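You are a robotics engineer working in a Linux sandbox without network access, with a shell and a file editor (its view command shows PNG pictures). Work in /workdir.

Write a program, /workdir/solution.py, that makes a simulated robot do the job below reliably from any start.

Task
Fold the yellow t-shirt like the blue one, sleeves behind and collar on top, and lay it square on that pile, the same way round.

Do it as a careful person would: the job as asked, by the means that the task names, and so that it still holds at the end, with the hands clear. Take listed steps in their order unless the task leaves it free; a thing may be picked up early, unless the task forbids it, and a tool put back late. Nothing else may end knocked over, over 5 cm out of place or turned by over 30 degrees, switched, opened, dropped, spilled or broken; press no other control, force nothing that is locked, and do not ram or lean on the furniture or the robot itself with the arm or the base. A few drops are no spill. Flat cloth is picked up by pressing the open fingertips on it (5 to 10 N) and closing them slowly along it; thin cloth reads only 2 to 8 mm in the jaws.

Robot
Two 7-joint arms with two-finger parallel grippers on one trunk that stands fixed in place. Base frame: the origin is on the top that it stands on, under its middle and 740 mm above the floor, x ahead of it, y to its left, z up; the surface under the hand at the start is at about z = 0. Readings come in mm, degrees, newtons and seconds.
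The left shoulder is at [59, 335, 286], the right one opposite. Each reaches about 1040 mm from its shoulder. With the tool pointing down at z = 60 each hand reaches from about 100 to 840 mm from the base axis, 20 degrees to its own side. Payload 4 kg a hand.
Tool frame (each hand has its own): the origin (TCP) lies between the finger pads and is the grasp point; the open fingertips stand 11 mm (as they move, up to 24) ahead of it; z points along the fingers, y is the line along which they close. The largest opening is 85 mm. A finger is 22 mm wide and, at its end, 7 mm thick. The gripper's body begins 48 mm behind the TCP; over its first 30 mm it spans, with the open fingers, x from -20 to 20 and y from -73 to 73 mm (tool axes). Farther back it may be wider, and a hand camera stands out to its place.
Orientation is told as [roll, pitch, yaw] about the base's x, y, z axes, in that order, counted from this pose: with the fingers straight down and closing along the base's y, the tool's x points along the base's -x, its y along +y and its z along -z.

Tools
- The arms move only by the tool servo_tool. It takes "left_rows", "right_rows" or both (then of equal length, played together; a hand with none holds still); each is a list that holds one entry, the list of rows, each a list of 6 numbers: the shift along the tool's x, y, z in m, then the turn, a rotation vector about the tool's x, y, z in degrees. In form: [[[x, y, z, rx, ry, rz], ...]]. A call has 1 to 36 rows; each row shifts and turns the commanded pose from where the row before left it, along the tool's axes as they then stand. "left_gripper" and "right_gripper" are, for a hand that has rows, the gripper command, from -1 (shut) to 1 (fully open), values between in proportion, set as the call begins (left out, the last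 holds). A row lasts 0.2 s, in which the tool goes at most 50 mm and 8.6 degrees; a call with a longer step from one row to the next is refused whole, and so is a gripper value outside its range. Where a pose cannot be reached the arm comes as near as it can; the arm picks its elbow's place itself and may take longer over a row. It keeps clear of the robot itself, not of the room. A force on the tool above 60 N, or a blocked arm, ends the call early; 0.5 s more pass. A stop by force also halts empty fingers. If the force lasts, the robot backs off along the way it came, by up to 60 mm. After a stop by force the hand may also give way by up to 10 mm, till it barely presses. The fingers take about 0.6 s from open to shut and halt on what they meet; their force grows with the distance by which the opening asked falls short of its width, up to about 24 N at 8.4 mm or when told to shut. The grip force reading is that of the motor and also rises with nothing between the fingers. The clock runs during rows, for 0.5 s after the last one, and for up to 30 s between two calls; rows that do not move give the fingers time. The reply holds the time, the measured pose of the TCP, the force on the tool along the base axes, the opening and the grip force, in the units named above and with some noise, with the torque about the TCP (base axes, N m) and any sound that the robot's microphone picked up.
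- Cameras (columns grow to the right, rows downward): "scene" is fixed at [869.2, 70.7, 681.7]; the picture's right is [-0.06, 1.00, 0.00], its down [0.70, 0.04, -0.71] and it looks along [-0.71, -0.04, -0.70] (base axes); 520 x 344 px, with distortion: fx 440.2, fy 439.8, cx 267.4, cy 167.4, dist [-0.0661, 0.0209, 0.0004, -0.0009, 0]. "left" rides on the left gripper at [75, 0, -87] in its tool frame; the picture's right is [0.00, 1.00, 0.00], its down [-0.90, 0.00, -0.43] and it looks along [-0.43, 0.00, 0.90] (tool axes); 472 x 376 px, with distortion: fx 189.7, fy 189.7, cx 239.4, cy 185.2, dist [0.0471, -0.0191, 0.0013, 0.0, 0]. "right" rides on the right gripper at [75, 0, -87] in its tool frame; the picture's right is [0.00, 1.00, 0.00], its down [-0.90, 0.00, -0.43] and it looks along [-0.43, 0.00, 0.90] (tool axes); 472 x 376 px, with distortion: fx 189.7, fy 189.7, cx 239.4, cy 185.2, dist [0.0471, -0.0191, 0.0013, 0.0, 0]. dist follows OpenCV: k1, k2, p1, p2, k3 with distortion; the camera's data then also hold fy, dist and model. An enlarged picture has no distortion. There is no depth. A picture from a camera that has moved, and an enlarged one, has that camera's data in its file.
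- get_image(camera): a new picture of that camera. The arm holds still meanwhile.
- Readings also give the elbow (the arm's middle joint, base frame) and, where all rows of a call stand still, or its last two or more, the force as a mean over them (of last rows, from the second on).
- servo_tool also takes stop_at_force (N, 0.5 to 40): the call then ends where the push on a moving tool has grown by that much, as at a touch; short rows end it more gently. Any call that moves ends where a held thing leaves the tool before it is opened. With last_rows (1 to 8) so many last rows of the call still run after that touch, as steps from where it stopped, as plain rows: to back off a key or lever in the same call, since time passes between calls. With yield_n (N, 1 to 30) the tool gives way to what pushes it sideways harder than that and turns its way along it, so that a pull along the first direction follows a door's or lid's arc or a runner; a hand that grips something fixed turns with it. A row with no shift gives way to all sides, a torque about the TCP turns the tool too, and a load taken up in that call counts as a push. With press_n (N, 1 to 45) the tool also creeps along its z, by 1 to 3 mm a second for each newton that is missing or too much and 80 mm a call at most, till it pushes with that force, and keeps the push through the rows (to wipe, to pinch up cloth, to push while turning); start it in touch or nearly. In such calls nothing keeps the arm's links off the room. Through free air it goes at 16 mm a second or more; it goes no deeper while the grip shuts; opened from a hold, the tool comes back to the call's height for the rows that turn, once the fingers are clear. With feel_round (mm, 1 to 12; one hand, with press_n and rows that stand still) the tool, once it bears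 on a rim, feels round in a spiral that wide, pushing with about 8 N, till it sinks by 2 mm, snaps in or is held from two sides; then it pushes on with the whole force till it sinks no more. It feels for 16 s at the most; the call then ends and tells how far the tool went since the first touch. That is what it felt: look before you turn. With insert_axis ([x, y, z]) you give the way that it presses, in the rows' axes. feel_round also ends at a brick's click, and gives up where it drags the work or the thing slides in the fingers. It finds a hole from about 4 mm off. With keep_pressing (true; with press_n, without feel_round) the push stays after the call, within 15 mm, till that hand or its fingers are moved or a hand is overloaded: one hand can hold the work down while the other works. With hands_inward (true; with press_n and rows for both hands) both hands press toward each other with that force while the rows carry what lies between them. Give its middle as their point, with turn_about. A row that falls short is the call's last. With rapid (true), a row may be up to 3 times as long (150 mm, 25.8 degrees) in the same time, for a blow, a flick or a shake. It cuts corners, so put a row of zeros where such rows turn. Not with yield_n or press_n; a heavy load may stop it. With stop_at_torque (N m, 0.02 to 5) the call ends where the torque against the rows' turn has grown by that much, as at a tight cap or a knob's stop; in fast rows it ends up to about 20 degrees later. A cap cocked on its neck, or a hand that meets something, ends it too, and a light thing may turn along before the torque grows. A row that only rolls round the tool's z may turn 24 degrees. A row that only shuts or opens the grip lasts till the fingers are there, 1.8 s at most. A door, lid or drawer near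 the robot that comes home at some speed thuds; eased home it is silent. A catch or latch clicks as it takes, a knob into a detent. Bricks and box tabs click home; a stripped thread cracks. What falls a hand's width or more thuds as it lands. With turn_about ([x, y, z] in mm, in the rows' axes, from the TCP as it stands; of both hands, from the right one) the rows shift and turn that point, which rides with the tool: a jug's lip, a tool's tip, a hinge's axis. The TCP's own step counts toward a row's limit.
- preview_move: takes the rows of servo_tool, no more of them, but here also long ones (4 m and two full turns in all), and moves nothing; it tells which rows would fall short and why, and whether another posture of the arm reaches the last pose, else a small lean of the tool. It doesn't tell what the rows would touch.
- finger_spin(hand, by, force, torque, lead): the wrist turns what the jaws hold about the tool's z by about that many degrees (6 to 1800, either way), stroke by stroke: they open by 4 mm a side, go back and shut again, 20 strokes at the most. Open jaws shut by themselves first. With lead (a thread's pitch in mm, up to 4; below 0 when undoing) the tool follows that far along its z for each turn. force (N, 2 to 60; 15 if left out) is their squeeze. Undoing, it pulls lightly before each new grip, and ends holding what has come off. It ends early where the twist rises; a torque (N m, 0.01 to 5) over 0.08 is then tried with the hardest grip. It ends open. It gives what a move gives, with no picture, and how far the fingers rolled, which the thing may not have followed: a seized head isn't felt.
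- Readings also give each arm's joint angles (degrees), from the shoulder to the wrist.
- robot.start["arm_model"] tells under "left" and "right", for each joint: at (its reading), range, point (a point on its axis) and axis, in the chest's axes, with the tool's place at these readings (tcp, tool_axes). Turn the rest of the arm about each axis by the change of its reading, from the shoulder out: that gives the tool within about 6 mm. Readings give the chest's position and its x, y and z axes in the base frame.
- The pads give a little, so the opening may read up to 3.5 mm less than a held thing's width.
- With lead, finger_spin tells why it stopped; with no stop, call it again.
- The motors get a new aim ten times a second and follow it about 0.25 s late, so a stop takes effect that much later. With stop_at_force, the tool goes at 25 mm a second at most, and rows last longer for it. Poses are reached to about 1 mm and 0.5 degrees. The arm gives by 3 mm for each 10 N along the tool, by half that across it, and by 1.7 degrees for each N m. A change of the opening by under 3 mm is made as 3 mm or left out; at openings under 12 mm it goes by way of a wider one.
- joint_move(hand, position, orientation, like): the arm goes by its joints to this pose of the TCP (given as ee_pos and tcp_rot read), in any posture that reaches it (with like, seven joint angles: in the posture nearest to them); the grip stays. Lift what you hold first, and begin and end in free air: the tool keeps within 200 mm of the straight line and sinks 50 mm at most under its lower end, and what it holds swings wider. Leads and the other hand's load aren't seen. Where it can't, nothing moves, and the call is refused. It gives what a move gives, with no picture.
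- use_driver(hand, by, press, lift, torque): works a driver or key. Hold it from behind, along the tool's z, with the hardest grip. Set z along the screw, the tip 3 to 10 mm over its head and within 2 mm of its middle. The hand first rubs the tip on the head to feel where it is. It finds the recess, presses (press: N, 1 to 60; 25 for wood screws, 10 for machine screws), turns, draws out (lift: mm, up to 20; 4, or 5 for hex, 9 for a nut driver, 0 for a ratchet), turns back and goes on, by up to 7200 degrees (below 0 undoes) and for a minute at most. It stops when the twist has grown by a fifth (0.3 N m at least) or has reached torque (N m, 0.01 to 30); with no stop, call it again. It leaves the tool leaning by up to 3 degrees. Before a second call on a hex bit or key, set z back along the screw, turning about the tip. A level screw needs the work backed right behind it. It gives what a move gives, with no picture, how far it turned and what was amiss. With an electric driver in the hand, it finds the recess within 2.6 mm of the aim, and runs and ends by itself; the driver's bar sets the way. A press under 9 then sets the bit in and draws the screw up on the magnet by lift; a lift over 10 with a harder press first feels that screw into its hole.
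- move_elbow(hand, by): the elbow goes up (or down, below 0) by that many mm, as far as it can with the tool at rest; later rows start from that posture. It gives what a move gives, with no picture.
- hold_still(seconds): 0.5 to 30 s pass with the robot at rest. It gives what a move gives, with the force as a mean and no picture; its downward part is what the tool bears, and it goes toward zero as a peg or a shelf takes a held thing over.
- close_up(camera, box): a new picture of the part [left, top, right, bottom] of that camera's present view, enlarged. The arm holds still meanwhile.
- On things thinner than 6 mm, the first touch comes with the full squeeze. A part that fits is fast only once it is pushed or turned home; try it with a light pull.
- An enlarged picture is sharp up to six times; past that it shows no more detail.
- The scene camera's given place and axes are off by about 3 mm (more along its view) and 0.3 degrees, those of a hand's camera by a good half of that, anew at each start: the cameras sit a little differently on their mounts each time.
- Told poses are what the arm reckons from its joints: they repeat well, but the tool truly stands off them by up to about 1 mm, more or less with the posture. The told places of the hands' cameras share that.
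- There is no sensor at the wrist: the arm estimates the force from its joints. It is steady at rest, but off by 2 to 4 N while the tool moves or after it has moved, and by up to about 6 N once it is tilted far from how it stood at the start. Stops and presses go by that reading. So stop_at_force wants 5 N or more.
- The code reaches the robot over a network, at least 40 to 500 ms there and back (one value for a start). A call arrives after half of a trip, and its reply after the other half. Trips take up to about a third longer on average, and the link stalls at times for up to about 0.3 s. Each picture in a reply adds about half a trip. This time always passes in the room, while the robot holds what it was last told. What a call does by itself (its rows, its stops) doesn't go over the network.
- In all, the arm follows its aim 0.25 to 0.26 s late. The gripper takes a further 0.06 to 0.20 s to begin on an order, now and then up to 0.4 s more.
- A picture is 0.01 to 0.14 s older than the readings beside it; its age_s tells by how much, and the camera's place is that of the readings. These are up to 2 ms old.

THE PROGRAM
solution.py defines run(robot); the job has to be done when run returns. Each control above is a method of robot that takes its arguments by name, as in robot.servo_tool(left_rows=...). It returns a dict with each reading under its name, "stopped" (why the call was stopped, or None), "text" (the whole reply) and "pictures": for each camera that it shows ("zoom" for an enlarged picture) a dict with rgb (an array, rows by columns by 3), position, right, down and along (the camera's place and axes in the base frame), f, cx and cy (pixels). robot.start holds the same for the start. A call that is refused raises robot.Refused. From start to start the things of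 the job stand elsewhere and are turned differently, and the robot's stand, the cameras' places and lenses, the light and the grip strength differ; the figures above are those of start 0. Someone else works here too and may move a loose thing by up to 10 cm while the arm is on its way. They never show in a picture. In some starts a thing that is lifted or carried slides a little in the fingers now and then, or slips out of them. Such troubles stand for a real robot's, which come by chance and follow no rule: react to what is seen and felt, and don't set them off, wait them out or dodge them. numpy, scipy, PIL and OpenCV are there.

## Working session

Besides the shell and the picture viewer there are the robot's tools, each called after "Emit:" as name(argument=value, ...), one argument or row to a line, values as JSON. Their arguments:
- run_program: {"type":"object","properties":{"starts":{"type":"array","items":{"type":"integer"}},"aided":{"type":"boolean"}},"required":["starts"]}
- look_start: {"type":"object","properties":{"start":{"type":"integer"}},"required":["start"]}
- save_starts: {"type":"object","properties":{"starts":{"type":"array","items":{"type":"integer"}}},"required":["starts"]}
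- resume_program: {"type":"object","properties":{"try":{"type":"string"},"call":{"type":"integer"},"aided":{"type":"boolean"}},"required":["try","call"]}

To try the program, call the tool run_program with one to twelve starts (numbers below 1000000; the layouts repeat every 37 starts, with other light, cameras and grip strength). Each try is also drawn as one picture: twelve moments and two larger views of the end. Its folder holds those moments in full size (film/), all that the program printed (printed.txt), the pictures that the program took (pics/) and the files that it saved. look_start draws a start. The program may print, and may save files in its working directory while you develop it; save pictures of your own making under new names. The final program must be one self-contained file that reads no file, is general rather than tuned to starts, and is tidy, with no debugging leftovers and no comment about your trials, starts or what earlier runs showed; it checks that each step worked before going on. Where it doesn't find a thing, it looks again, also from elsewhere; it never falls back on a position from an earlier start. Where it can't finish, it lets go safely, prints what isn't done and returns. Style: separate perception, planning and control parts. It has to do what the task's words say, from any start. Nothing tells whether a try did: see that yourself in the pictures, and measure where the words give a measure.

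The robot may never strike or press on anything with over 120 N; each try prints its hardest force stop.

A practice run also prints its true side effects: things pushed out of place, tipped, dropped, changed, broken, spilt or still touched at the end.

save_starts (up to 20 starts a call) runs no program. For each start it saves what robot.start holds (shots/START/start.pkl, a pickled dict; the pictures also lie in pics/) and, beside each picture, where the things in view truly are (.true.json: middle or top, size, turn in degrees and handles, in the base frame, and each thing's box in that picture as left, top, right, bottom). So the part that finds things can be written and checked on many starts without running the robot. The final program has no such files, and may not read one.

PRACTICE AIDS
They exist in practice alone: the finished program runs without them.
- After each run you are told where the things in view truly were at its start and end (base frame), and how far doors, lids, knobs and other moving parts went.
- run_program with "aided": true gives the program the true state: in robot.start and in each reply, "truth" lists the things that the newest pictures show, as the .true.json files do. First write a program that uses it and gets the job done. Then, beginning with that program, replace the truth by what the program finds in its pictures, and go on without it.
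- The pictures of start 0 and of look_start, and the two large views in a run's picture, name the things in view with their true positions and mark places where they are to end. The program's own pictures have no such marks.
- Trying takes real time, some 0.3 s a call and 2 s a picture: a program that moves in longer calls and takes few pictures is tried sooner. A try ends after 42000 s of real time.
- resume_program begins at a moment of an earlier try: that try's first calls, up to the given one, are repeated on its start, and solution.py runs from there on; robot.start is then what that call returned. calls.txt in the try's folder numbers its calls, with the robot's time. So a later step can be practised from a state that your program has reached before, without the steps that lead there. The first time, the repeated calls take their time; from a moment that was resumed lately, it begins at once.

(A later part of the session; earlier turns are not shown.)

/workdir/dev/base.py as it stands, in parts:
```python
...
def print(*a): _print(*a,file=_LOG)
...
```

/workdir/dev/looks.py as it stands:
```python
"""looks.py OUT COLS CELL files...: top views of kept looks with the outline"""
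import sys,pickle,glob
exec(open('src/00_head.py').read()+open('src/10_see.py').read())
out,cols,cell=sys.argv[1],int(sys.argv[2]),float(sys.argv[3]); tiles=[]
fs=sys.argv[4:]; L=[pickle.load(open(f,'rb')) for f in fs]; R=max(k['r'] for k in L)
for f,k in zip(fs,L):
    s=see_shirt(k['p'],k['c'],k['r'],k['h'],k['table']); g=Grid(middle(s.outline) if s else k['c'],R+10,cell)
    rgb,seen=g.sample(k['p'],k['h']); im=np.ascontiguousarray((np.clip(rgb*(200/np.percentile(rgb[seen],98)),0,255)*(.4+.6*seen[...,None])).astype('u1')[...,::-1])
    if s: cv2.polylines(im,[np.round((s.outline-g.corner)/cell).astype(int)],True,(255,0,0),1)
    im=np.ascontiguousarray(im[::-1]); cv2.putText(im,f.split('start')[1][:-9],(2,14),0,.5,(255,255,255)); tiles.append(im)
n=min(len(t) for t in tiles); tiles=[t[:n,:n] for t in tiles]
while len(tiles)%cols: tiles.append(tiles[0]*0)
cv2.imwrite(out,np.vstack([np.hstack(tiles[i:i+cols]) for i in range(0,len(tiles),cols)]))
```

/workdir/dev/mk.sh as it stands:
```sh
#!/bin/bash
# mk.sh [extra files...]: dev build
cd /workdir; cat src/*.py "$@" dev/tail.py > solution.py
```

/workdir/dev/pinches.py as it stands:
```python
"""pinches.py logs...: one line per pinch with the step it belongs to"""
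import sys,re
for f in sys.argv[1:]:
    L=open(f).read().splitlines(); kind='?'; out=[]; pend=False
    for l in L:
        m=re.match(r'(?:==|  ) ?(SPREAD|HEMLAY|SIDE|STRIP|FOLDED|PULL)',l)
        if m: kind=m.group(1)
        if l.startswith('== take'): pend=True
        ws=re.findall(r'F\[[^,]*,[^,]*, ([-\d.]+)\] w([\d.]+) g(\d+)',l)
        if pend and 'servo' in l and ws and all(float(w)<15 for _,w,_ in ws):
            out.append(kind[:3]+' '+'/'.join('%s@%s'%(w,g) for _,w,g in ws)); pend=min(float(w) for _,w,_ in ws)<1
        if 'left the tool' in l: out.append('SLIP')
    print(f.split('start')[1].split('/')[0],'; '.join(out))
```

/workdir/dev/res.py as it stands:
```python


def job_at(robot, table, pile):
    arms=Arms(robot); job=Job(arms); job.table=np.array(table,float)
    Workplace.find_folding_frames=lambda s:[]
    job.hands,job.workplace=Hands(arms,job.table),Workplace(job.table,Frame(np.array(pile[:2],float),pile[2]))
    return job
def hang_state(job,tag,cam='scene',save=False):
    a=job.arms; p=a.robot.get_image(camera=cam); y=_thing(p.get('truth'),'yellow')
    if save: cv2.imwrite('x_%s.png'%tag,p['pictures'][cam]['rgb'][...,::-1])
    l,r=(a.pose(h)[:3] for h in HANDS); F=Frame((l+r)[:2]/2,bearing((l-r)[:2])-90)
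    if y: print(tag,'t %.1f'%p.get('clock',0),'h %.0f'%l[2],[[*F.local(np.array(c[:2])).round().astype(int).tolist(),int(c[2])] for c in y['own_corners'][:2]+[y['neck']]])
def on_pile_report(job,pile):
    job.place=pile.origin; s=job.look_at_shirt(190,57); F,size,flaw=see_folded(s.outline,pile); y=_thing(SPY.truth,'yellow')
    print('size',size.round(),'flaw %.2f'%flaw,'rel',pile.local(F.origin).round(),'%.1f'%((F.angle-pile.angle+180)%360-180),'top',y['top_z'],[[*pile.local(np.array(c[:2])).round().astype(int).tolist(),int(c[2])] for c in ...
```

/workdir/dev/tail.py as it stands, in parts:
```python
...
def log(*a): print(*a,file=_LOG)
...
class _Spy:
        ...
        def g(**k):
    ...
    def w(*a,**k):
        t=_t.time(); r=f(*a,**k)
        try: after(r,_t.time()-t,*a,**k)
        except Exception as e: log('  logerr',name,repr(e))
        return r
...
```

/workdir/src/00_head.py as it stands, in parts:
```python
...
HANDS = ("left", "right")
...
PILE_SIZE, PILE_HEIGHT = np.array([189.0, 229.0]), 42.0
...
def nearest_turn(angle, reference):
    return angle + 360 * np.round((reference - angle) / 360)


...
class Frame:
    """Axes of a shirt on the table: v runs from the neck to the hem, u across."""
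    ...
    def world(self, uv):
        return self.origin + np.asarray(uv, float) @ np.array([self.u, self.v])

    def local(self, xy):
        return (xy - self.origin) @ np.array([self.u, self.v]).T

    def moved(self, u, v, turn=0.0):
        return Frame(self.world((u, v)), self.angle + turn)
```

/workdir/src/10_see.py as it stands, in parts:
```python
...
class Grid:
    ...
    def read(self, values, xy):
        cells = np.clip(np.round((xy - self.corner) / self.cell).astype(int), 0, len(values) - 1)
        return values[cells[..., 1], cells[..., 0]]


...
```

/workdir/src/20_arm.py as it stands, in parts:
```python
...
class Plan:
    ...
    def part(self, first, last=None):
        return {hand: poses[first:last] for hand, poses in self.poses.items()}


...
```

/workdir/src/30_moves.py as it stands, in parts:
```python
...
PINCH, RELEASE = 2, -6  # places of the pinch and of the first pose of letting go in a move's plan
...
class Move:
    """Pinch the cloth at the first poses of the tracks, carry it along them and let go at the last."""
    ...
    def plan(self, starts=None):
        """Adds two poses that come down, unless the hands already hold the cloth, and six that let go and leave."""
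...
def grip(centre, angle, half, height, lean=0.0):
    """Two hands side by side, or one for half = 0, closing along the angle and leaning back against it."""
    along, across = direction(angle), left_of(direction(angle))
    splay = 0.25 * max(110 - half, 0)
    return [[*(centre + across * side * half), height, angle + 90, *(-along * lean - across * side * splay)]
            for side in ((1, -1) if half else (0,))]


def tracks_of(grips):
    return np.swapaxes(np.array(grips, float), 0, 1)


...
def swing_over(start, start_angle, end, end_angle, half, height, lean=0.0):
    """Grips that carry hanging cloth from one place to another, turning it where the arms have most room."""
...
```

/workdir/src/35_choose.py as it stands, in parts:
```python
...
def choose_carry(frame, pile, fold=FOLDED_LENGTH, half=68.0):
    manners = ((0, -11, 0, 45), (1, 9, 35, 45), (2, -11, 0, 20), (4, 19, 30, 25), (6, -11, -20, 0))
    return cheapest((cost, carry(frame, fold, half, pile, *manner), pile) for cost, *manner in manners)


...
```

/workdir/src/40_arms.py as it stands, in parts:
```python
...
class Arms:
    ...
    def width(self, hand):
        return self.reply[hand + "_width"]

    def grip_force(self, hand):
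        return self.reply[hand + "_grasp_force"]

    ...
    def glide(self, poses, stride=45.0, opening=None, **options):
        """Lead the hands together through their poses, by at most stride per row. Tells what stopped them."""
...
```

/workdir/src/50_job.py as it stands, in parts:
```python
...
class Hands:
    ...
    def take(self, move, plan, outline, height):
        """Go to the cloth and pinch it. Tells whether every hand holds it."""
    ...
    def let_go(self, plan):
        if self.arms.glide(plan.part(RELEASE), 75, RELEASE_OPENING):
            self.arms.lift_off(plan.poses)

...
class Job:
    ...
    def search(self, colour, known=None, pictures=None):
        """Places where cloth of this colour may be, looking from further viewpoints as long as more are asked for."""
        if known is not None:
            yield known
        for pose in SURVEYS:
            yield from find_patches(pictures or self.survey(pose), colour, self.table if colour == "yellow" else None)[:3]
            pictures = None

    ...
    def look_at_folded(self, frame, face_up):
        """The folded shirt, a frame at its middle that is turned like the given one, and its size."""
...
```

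View /workdir/tmp/b.png

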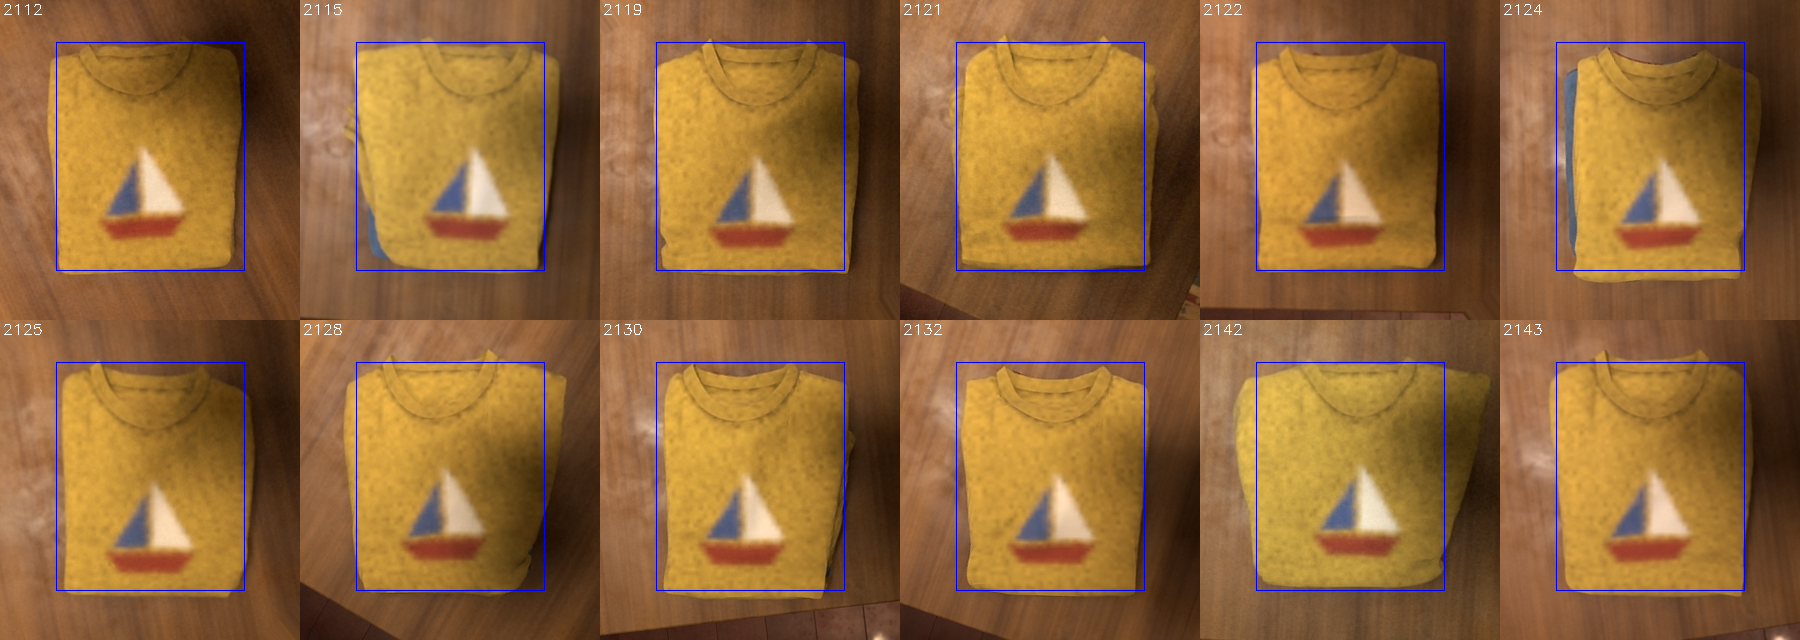

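View /workdir/tmp/a.png

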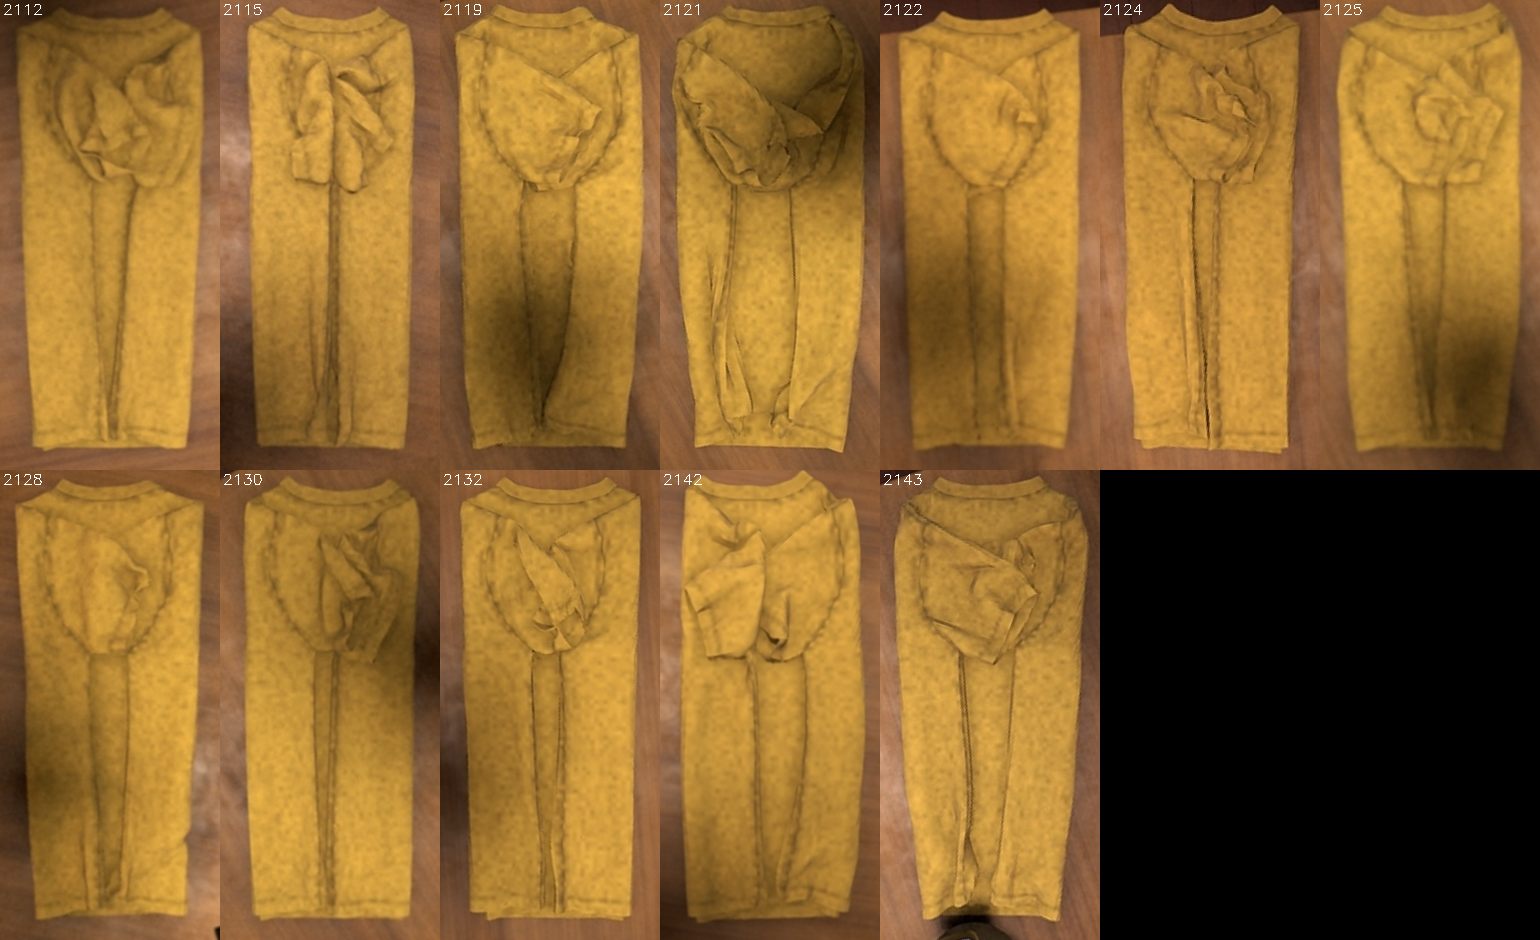

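```bash
cd /workdir && for s in 2112 2115 2119 2121 2122 2128 2142 2143; do echo $s; grep -v " pic " runs/026_start$s/log.txt | grep -v " joint " | grep -m1 -A6 FOLDED | cut -c1-170 | sed -n '1,2p;5,6p'; done; python3 dev/looks.py tmp/c.png 6 1.1 runs/026_start{2115,2119,2128,2142,2112,2122}/k06_look.pkl
```

```text
2112
  FOLDED (297,-146,79.4) [178. 219.] flaw 0.47 rel [ -4.5 124.1]
== take cost 0.3 {'left': [375, -61, 3, -11, -11, 2], 'right': [254, -38, 3, -11, 11, -2]}
# 91 servo 80s t 252.7  l[380, -62, 32] F[1.0, 1.2, 8.4] w6.0 g29 r[249, -36, 33] F[-1.0, -0.9, 12.2] w6.5 g28
# 92 servo 324s t 260.6  l[398, 373, 136] F[0.3, -1.4, 0.9] w5.3 g29 r[340, 246, 140] F[-0.1, 1.0, 0.3] w6.0 g29
2115
  FOLDED (288,93,282.9) [161. 220.] flaw 1.17 rel [ 11.1 120.5]
== take cost 2.4 {'left': [259, -15, 3, 13, 13, 3], 'right': [361, 9, 3, 13, -13, -3]}
# 89 servo 90s t 240.3  l[256, -16, 32] F[0.0, 0.9, 9.8] w6.5 g31 r[368, 10, 32] F[0.9, -0.3, 8.6] w3.2 g31
# 90 servo 265s t 248.6  l[444, 472, 98] F[-0.2, -5.1, 1.1] w5.7 g31 r[448, 339, 97] F[-0.1, 2.6, 0.8] w2.7 g31
2119
  FOLDED (405,-63,113.0) [183. 218.] flaw 0.46 rel [  3.4 124.3]
== take cost 2.0 {'left': [427, 52, 3, 23, -9, -4], 'right': [308, 1, 3, 23, 9, 4]}
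# 91 servo 93s t 217.8  l[432, 54, 32] F[-0.6, 1.5, 7.3] w6.0 g31 r[306, 1, 33] F[1.0, -2.2, 11.0] w6.0 g31
# 92 servo 242s t 225.2  l[754, 212, 84] F[-3.0, -2.6, 2.1] w5.7 g31 r[670, 99, 78] F[2.3, 3.3, -0.9] w5.1 g30
2121
  FOLDED (322,-140,107.2) [186. 218.] flaw 0.46 rel [ -4.6 124.2]
== take cost 2.9 {'left': [356, -28, 3, 17, -9, -3], 'right': [229, -67, 2, 17, 7, 2]}
# 92 servo 99s t 270.7  l[361, -27, 32] F[0.1, 0.9, 8.5] w4.8 g38 r[226, -67, 32] F[-0.4, 0.3, 9.2] w5.8 g38
# 93 servo 248s t 278.1  l[704, 143, 82] F[-1.9, -2.2, 2.2] w4.5 g38 r[661, -8, 78] F[0.5, 2.2, 0.7] w4.8 g38
2122
  FOLDED (394,-6,128.7) [176. 215.] flaw 0.57 rel [ -7.2 118. ]
== take cost 1.3 {'left': [381, 107, 3, 39, -9, -7], 'right': [287, 31, 3, 39, 9, 7]}
# 92 servo 91s t 251.0  l[387, 110, 32] F[-0.5, -1.3, 8.4] w7.3 g15 r[285, 30, 34] F[3.0, -2.3, 12.1] w8.7 g22
# 93 servo 246s t 258.2  l[703, 249, 82] F[-3.3, -3.2, 1.2] w6.7 g14 r[616, 147, 78] F[2.1, 3.4, -1.1] w7.3 g22
2128
  FOLDED (297,298,239.1) [181. 223.] flaw 0.48 rel [  3.5 127. ]
== take cost 5.4 {'left': [181, 251, 5, -31, -20, 12], 'right': [299, 181, 6, -31, -24, 15]}
# 92 servo 65s t 241.7  l[190, 246, 34] F[-2.3, 0.5, 13.8] w4.2 g25 r[310, 176, 34] F[0.4, 0.5, 10.5] w7.6 g25
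# 93 servo 237s t 249.3  l[605, 92, 81] F[-1.8, -0.6, 1.2] w3.0 g25 r[572, -60, 75] F[0.6, -0.9, 3.8] w6.1 g25
2142
  FOLDED (291,80,277.8) [174. 218.] flaw 0.64 rel [ -0.5 126.4]
== take cost 1.4 {'left': [245, -24, 3, 8, 11, 2], 'right': [362, -8, 3, 8, -11, -2]}
# 90 servo 100s t 235.9  l[240, -28, 32] F[2.4, 0.0, 10.1] w2.9 g37 r[368, -6, 33] F[0.3, 1.2, 10.7] w3.5 g37
# 91 servo 257s t 244.0  l[462, 432, 73] F[-0.7, -3.2, -1.5] w2.4 g37 r[465, 287, 76] F[-1.3, 1.9, 2.7] w3.2 g37
2143
  FOLDED (337,-135,158.6) [185. 232.] flaw 0.39 rel [  3.1 126.5]
== take cost 1.6 {'left': [263, -38, 6, 69, -10, -26], 'right': [213, -166, 2, 69, -3, -8]}
# 90 servo 67s t 247.8  l[270, -29, 33] F[2.9, -0.7, 8.7] w7.2 g29 r[216, -162, 32] F[0.6, 0.1, 12.3] w4.0 g28
# 91 servo 283s t 255.6  l[436, 430, 72] F[-0.7, 1.3, -1.7] w6.4 g29 r[413, 273, 77] F[0.7, 0.4, 1.5] w3.2 g28
```

View /workdir/tmp/c.png

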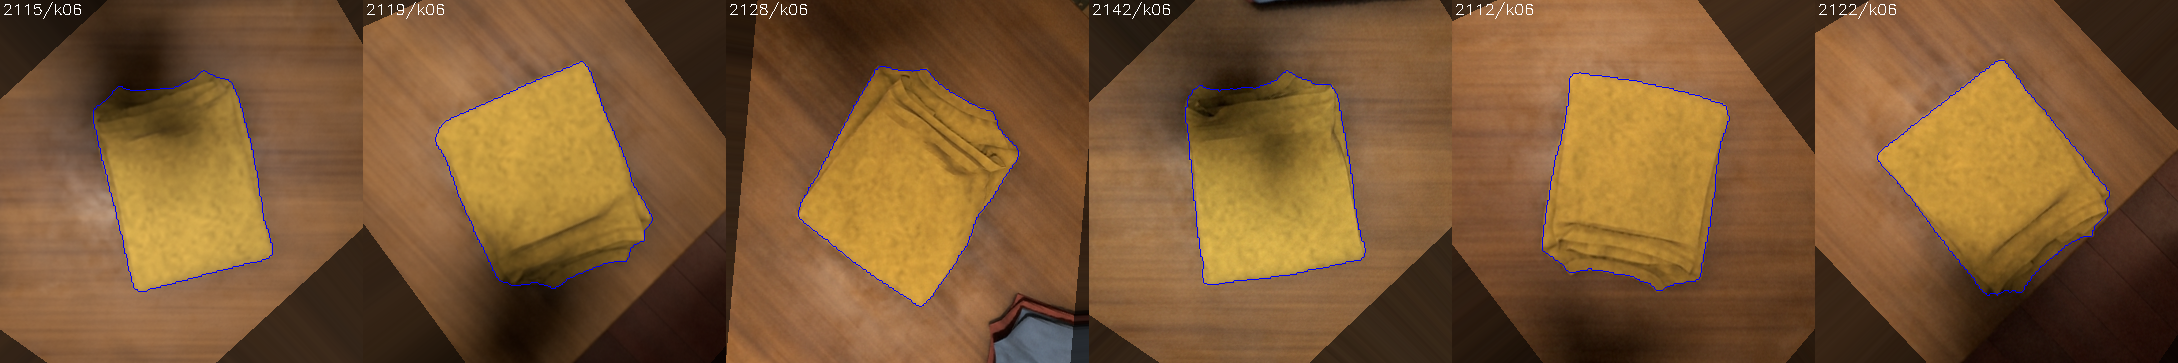

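```bash
cd /workdir && cat > dev/carries.py <<'E'
import sys,re,glob
for r in sys.argv[1:]:
  for d in sorted(glob.glob('runs/%s_start*'%r)):
    L=open(d+'/log.txt').read()
    m=re.search(r'FOLDED \([^,]*,[^,]*,([^)]*)\) \[(.*?)\].*?rel \[(.*?)\]\n== take(?:.*\n)+?  FOLDED \([^,]*,[^,]*,([^)]*)\) \[(.*?)\] flaw (\S+)',L)
    if not m: continue
    S=re.findall(r'# (\d+) servo \S+ t (\S+).*?\] F\[.*?, .*?, (.*?)\] w(\S+) g(\d+).*?\] F\[.*?, .*?, (.*?)\] w(\S+) g(\d+)',m[0])
    a,b=float(m[2].split()[0]),float(m[5].split()[0])
    print(d[-4:],'call',S[0][0],'%d->%d %+d'%(a,b,b-a),'flaw',m[6],'turn %.0f'%((float(m[4])-float(m[1]))%360-180),'F',S[-4][2],S[-4][5],'w',S[-3][3],S[-3][6],'->',S[-2][3],S[-2][6],'g',S[-3][4],S[-3][7],'t %.1f'%(float(S[-2][1])-float(S[-3][1])))
E
python3 dev/carries.py 021 022 026; grep -n "" runs/026_start2142/calls.txt | sed -n 80,95p | cut -c1-120
```

```text
2035 call 88 182->216 +34 flaw 1.60 turn 22 F 7.3 8.0 w 6.1 2.7 -> 5.7 2.3 g 24 24 t 8.0
2038 call 90 181->197 +16 flaw 0.74 turn 68 F 7.9 10.2 w 4.4 4.4 -> 4.4 4.4 g 30 30 t 1.3
2041 call 88 169->186 +17 flaw 0.66 turn -94 F 8.7 9.3 w 5.1 3.8 -> 4.8 3.8 g 27 27 t 0.9
2044 call 155 179->189 +10 flaw 0.53 turn 104 F 8.8 10.1 w 6.0 6.0 -> 6.0 6.0 g 41 40 t 1.5
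2072 call 88 178->177 -1 flaw 0.52 turn 12 F 8.5 10.9 w 5.5 5.5 -> 5.3 4.8 g 36 36 t 7.7
2073 call 89 168->168 +0 flaw 0.88 turn -132 F 11.8 8.1 w 6.3 4.8 -> 6.3 4.8 g 39 39 t 1.2
2074 call 113 168->182 +14 flaw 0.44 turn 84 F 10.9 11.2 w 6.0 4.8 -> 6.0 4.8 g 34 35 t 1.4
2077 call 95 165->181 +16 flaw 0.59 turn -34 F 7.7 9.4 w 6.7 8.1 -> 6.4 6.1 g 22 21 t 8.0
2079 call 93 179->182 +3 flaw 0.41 turn -100 F 12.7 4.8 w 6.4 5.5 -> 5.5 5.3 g 39 39 t 8.0
2083 call 88 170->173 +3 flaw 0.68 turn 18 F 9.3 12.2 w 6.4 6.4 -> 6.4 6.4 g 24 19 t 1.5
2086 call 88 180->186 +6 flaw 0.67 turn -30 F 9.1 9.0 w 7.3 4.3 -> 6.5 3.5 g 35 35 t 7.3
2094 call 109 172->181 +9 flaw 0.44 turn -94 F 8.9 10.0 w 6.1 5.3 -> 6.1 5.3 g 36 36 t 1.2
2100 call 94 170->193 +23 flaw 0.70 turn 103 F 6.6 12.7 w 4.8 3.6 -> 4.8 3.6 g 26 25 t 1.4
2103 call 93 179->193 +14 flaw 1.06 turn 27 F 10.0 7.9 w 4.3 6.2 -> 3.5 5.5 g 40 41 t 7.3
2112 call 89 178->184 +6 flaw 0.39 turn 78 F 8.4 12.2 w 5.3 6.0 -> 5.3 6.0 g 29 29 t 1.2
2115 call 87 161->198 +37 flaw 0.79 turn -102 F 9.8 8.6 w 5.7 2.7 -> 5.7 2.7 g 31 31 t 0.9
2119 call 89 183->200 +17 flaw 0.45 turn 24 F 8.2 9.5 w 6.0 6.0 -> 5.7 5.1 g 31 31 t 7.4
2121 call 90 186->198 +12 flaw 0.52 turn 54 F 8.1 12.6 w 4.8 5.8 -> 4.5 4.8 g 38 38 t 7.4
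2122 call 90 176->181 +5 flaw 0.33 turn 9 F 10.2 9.0 w 7.3 8.7 -> 6.7 7.3 g 15 22 t 7.2
2124 call 95 171->177 +6 flaw 0.49 turn 7 F 8.1 9.9 w 5.6 7.2 -> 5.6 6.4 g 27 28 t 7.4
80:80 216.8 s close_up
81:81 219.8 s joint_move
82:82 219.9 s get_image
83:83 220.0 s close_up
84:84 225.5 s joint_move
85:85 230.1 s joint_move
86:86 230.2 s get_image
87:87 230.3 s get_image
88:88 232.6 s servo_tool
89:89 233.8 s servo_tool
90:90 235.9 s servo_tool
91:91 244.0 s servo_tool
92:92 246.8 s servo_tool
93:93 254.5 s joint_move
94:94 263.9 s joint_move
95:95 264.0 s get_imageTraceback (most recent call last):
  File "/workdir/dev/carries.py", line 9, in <module>
    print(d[-4:],'call',S[0][0],'%d->%d %+d'%(a,b,b-a),'flaw',m[6],'turn %.0f'%((float(m[4])-float(m[1]))%360-180),'F',S[-4][2],S[-4][5],'w',S[-3][3],S[-3][6],'->',S[-2][3],S[-2][6],'g',S[-3][4],S[-3][7],'t %.1f'%(float(S[-2][1])-float(S[-3][1])))
                        ~^^^
IndexError: list index out of range
```

```bash
cd /workdir && cat > dev/mkres.py <<'E'
"""mkres.py RUNDIR CALL: writes dev/ctx.py with what the program knew at that call"""
import sys,re
L=open(sys.argv[1]+'/log.txt').read(); m=[m for m in re.finditer(r'^# (\d+) ',L,re.M) if int(m[1])>int(sys.argv[2])]
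L=L[:m[0].start()] if m else L
open('dev/ctx.py','w').write('\nTABLE=%s\nPILE=(%s)\nFRAME=(%s)\n'%(re.findall(r'TABLE (.*)',L)[-1],re.findall(r'PILE \((.*)\)',L)[-1],(re.findall(r'MATCH \((.*?)\)',L) or ['0,0,0'])[-1]))
E
python3 dev/mkres.py runs/026_start2142 80; cat dev/ctx.py
cat > dev/x2.py <<'E'
def carry(frame, fold, half, pile, touch, hang_lean, end_lean):
    angle = frame.angle + 180; B=BITE; d=B-12
    end_angle, collar_end = nearest_turn(pile.angle, angle), pile.moved(0, 4 - fold / 2)
    grips = [grip(frame.world((0, fold - back-d)), angle, half, height)
             for back, height in ((12, 1), (25, 60), (90, 180), (150, 270))]
    grips += swing_over(frame.world((0, fold - 150-d)), angle, collar_end.world((0, touch)), end_angle, half,
                        PILE_HEIGHT + 250, hang_lean)
    steps = ((touch, 178-d, 0), (touch + 35, 165-d, 0.1), (110, 115-d, 0.4), (fold - 47-d, 60, 0.8), (fold - 21-d, 16, 1))
    grips += [grip(collar_end.world((0, v)), end_angle, half, PILE_HEIGHT + height, hang_lean + (end_lean - hang_lean) * share)
              for v, height, share in steps]
    return Move(tracks_of(grips), stride=40, opening=OPEN)
def run(robot):
    job=job_at(robot,TABLE,PILE); a=job.arms; pile=job.workplace.pile
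    frame=Frame(np.array(FRAME[:2],float),FRAME[2]).moved(0,120); job.place=frame.origin
    shirt,frame,size=job.look_at_folded(frame,False)
    u,v=frame.local(shirt.outline).T; print('edge',[round(v[abs(u-s*(size[0]/2-22))<8].max()-size[1]/2,1) for s in(-1,1)])
    c=choose_carry(frame.moved(0,-size[1]/2),pile,size[1],size[0]/2-22)
    assert job.hands.take(c.move,c.plan,shirt.outline,15); print([(a.width(h),a.grip_force(h)) for h in HANDS])
    n=len(c.plan.poses['left'])+RELEASE
    a.glide(c.plan.part(PINCH+1,n-5),40); hang_state(job,'hang',save=True)
    a.glide(c.plan.part(n-5,n),40); print([(a.width(h),a.grip_force(h)) for h in HANDS])
    job.hands.let_go(c.plan); on_pile_report(job,pile)
E
echo "BITE,OPEN=19,48" >> dev/ctx.py; dev/mk.sh dev/res.py dev/ctx.py dev/x2.py
```

```text
TABLE=[[554, -424], [554, 600], [-40, 600], [-40, -413]]
PILE=(359,358,3.3)
FRAME=(272,205,278.8)
```

Emit:
resume_program(
  try="runs/026_start2142",
  call=80,
  aided=true,
)

```text
start 2142: the program ran to its end; ended at 266 s after 18 calls; force stops 0; side effects: none; picture: runs/027_start2142/film.png
truly, at the start (base frame, mm): yellow t-shirt middle [287.0, 17.0, 31.0], its own corners (two of the hem, then the upper outer ends) [[320.0, 16.0, 2.0], [295.0, 33.0, 1.0], [249.0, 116.0, 1.0], [274.0, -87.0, 2.0]], the middle of its top edge [238.0, -1.0, 2.0], 21% lying open; folded blue t-shirt middle [355.0, 361.0, 31.0], turned 92.0 degrees; folded red t-shirt middle [344.0, 368.0, 10.0], turned 89.0 degrees
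truly, at the end (base frame, mm): yellow t-shirt middle [360.0, 362.0, 54.0], its own corners (two of the hem, then the upper outer ends) [[282.0, 317.0, 55.0], [275.0, 380.0, 53.0], [302.0, 434.0, 62.0], [320.0, 386.0, 60.0]], the middle of its top edge [238.0, 363.0, 40.0], 28% lying open; folded blue t-shirt middle [355.0, 361.0, 31.0], turned 92.0 degrees; folded red t-shirt middle [344.0, 368.0, 10.0], turned 89.0 degrees
edge [np.float64(-0.1), np.float64(-3.4)]
[(6.7, 19.8), (6.4, 36.9)]
hang t 0.0 h 292 [[-40, 0, 117], [27, 9, 116], [9, -26, 84]]
[(6.1, 16.2), (6.1, 37.0)]
size [182. 226.] flaw 0.34 rel [-2. -2.] 2.0 top 74.0 [[-36, -79, 55], [27, -83, 53], [12, -121, 40]]
```

```bash
cd /workdir; python3 dev/pinches.py runs/026_start*/log.txt | cut -c1-200; grep -v " pic " runs/026_start2142/log.txt | grep -v " joint " | sed -n '/PULL/,$p' | grep -v servo | cut -c1-150; python3 dev/looks.py tmp/c.png 4 2.2 runs/026_start2142/k{08,09,10,11,12,13,14,15}_look.pkl; cat dev/t_hover.py
```

```text
2112 SPR 6.5@9/5.6@3; HEM 2.0@29/3.2@28; SID 3.2@28/2.7@29; SID 2.4@29/2.7@29; STR 2.0@29/2.4@29; FOL 6.0@29/6.5@28
2115 SPR 3.5@27/4.3@7; HEM 2.7@31/2.4@31; SID 5.7@5/2.7@30; SID 4.3@31/3.2@30; STR 3.2@30/2.7@31; FOL 6.5@31/3.2@31
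2119 SPR 7.5@4/3.6@31; HEM 1.5@31/2.1@31; SID 2.4@31/2.1@30; SID 2.7@31/2.4@31; STR 3.3@30/2.7@30; FOL 6.0@31/6.0@31
2121 SPR 7.0@8/3.2@38; HEM 1.9@38/2.6@38; SID 1.9@38/2.9@38; SID 2.9@38/3.5@38; STR 3.2@38/2.6@38; FOL 4.8@38/5.8@38
2122 SPR 5.3@14/6.4@3; HEM 2.0@22/2.0@22; SID 6.4@4/2.5@22; SID 2.5@21/3.1@22; STR 2.8@21/2.8@22; FOL 7.3@15/8.7@22
2124 SPR 6.8@17/4.0@8; HEM 2.0@28/2.0@28; SID 2.4@28/3.6@28; SID 3.2@28/3.2@28; STR 2.8@28/2.8@28; FOL 5.6@27/7.2@28
2125 SPR 6.5@7/4.4@7; SPR 3.1@40/2.7@40; HEM 2.0@40/2.0@40; SID 2.7@40/2.7@40; SID 2.4@40/2.0@40; STR 2.4@40/2.7@40; FOL 6.5@40/6.5@40
2128 SPR 7.6@8/5.3@2; HEM 1.9@25/2.3@25; SID 3.4@24/2.7@25; SID 2.3@25/3.4@25; STR 3.4@25/1.5@25; FOL 4.2@25/7.6@25
2130 SPR 6.4@14/3.6@21; HEM 2.0@21/2.0@21; SID 3.6@21/3.6@21; SID 2.8@21/4.0@21; STR 2.8@21/3.2@21; FOL 4.8@21/8.0@21
2132 SPR 4.7@35/3.7@36; HEM 2.5@36/2.5@36; SID 2.5@36/3.7@35; SID 5.3@4/2.5@36; STR 2.5@36/3.1@36; FOL 6.8@36/5.6@36
2142 SPR 4.8@37/4.5@8; HEM 2.9@37/2.9@16; SID 2.4@37/1.9@37; SID 3.2@36/2.9@37; STR 2.9@37/3.5@37; FOL 2.9@37/3.5@37; PUL 1.6@36; SPR 2.9@37/1.9@36; SPR 2.4@37/5.6@4; HEM 1.6@36/2.9@37; HEM 2.4@37/1.9
2143 SPR 7.2@9/3.6@30; HEM 2.4@29/2.8@29; SID 2.4@29/5.2@8; SID 2.8@29/2.4@29; STR 1.6@29/2.4@29; FOL 7.2@29/4.0@28
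== PULL [269.0, 423.0] cost 0.0 plan 0.1 (354,-125,90.0)
== take cost 0.1 {'left': [266, 420, 40, 53, -5, -6]}
  SHIRT k09 (44055, True, 0, 0)
  HEM None
== SPREAD [[354.0, 159.0], [439.0, -133.0]] cost 0.1 plan 0.7 (294,-125,90.0)
== take cost 0.7 {'left': [354, 159, 0, 106, 0, 0], 'right': [441, -140, 3, 106, 5, -17]}
  SHIRT k10 (92089, True, 607, 265)
  HEM None
== SPREAD [[461.0, 178.0], [230.0, -103.0]] cost 0.1 plan 0.7 (294,-125,90.0)
== take cost 0.7 {'left': [461, 178, 0, 50, 0, 0], 'right': [225, -108, 3, 50, -11, -14]}
  SHIRT k11 (109437, True, 0, 348)
  HEM [[60.0, 166.0], [137.0, -97.0]]
== HEMLAY 0s up False cost 3.2 plan 2.0 (268,-263,80.0) rest None
== take cost 2.0 {'left': [64, 168, 3, -74, -6, 19], 'right': [140, -92, 1, 106, 1, -4]}
  SHIRT k12 (125511, True, 0, 0)
  MATCH (267,-265,80.4) 22.9 65.7 [238. 102.]
  flaw 2.06
  HEM [[478.0, 140.0], [186.0, 188.0]]
== HEMLAY 0s up False cost 2.4 plan 0.9 (268,-263,80.0) rest None
== take cost 0.9 {'right': [472, 137, 0, -9, 0, 0], 'left': [184, 184, 3, -9, -18, 3]}
  SHIRT k13 (125669, True, 0, 0)
  MATCH (264,-267,79.2) 21.2 70.8 [-238.  102.]
  flaw 1.96
  HEM [[483.0, 134.0], [196.0, 188.0]]
== HEMLAY 0s up False cost 2.4 plan 0.9 (268,-263,80.0) rest None
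== take cost 0.9 {'right': [476, 131, 0, -11, 0, 0], 'left': [195, 184, 3, -11, -18, 3]}
END real 3133 s
import sys,pickle,glob
exec(open('src/00_head.py').read()+open('src/10_see.py').read())
tiles=[]
for f in sys.argv[1:]:
    p,o,pt,h=pickle.load(open(f,'rb')); g=Grid(pt,220,1.5); rgb,seen=g.sample(p,h); c=Colours(rgb,seen)
    im=np.ascontiguousarray((rgb*(.4+.6*seen[...,None])).astype('u1')[...,::-1]); cv2.polylines(im,[np.round((o-g.corner)/1.5).astype(int)],True,(255,0,0),1)
    for q in g.outlines(c.yellow): cv2.polylines(im,[np.round((q-g.corner)/1.5).astype(int)],True,(0,0,255),1)
    tiles.append(im[::-1]); print(f,lies_as_before(p,o,pt,h))
cv2.imwrite('tmp/m.jpg',np.hstack(tiles))Traceback (most recent call last):
  File "/workdir/dev/looks.py", line 5, in <module>
    fs=sys.argv[4:]; L=[pickle.load(open(f,'rb')) for f in fs]; R=max(k['r'] for k in L)
                                    ~~~~^^^^^^^^
FileNotFoundError: [Errno 2] No such file or directory: 'runs/026_start2142/k14_look.pkl'
```

View /workdir/tmp/c.png

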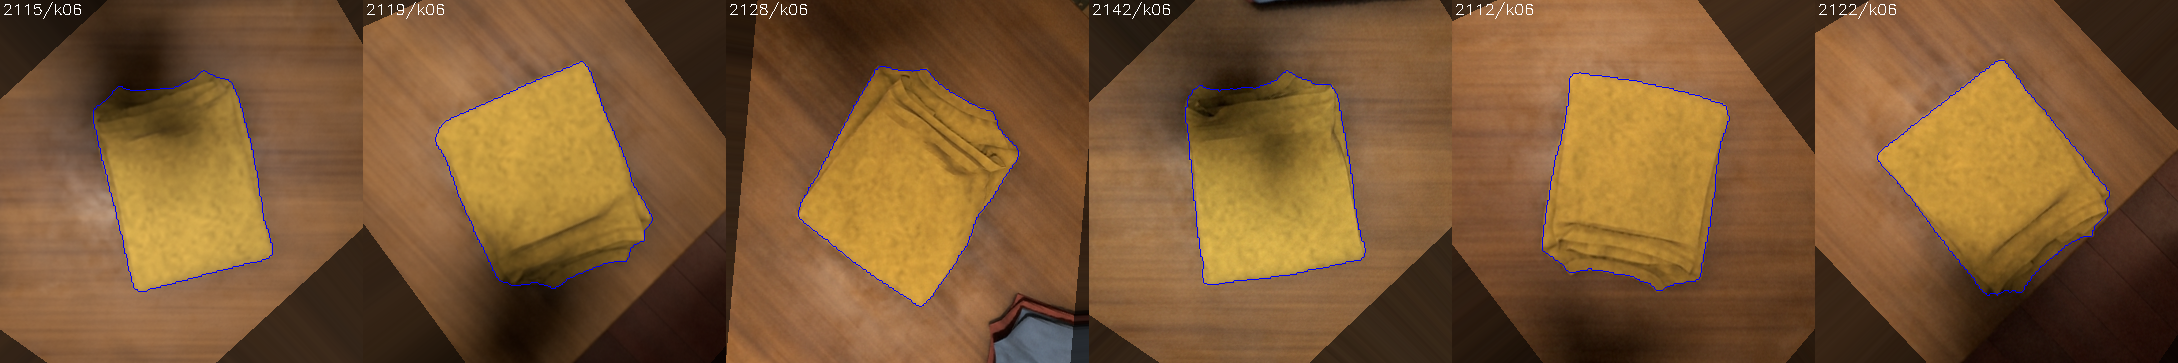

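```bash
cd /workdir && python3 dev/looks.py tmp/c.png 5 2.0 runs/026_start2142/k{09,10,11,12,13}_look.pkl; sed -i 's/p,o,pt,h=pickle/p,o,pt,h,T=pickle/; s/lies_as_before(p,o,pt,h)/lies_as_before(p,o,pt,h,T)/' dev/t_hover.py; python3 dev/t_hover.py runs/026_start212[45]/k*_hover.pkl
```

```text
runs/026_start2124/k03_hover.pkl False
runs/026_start2125/k05_hover.pkl False
runs/026_start2125/k08_hover.pkl False
runs/026_start2125/k11_hover.pkl False
runs/026_start2125/k14_hover.pkl False
```

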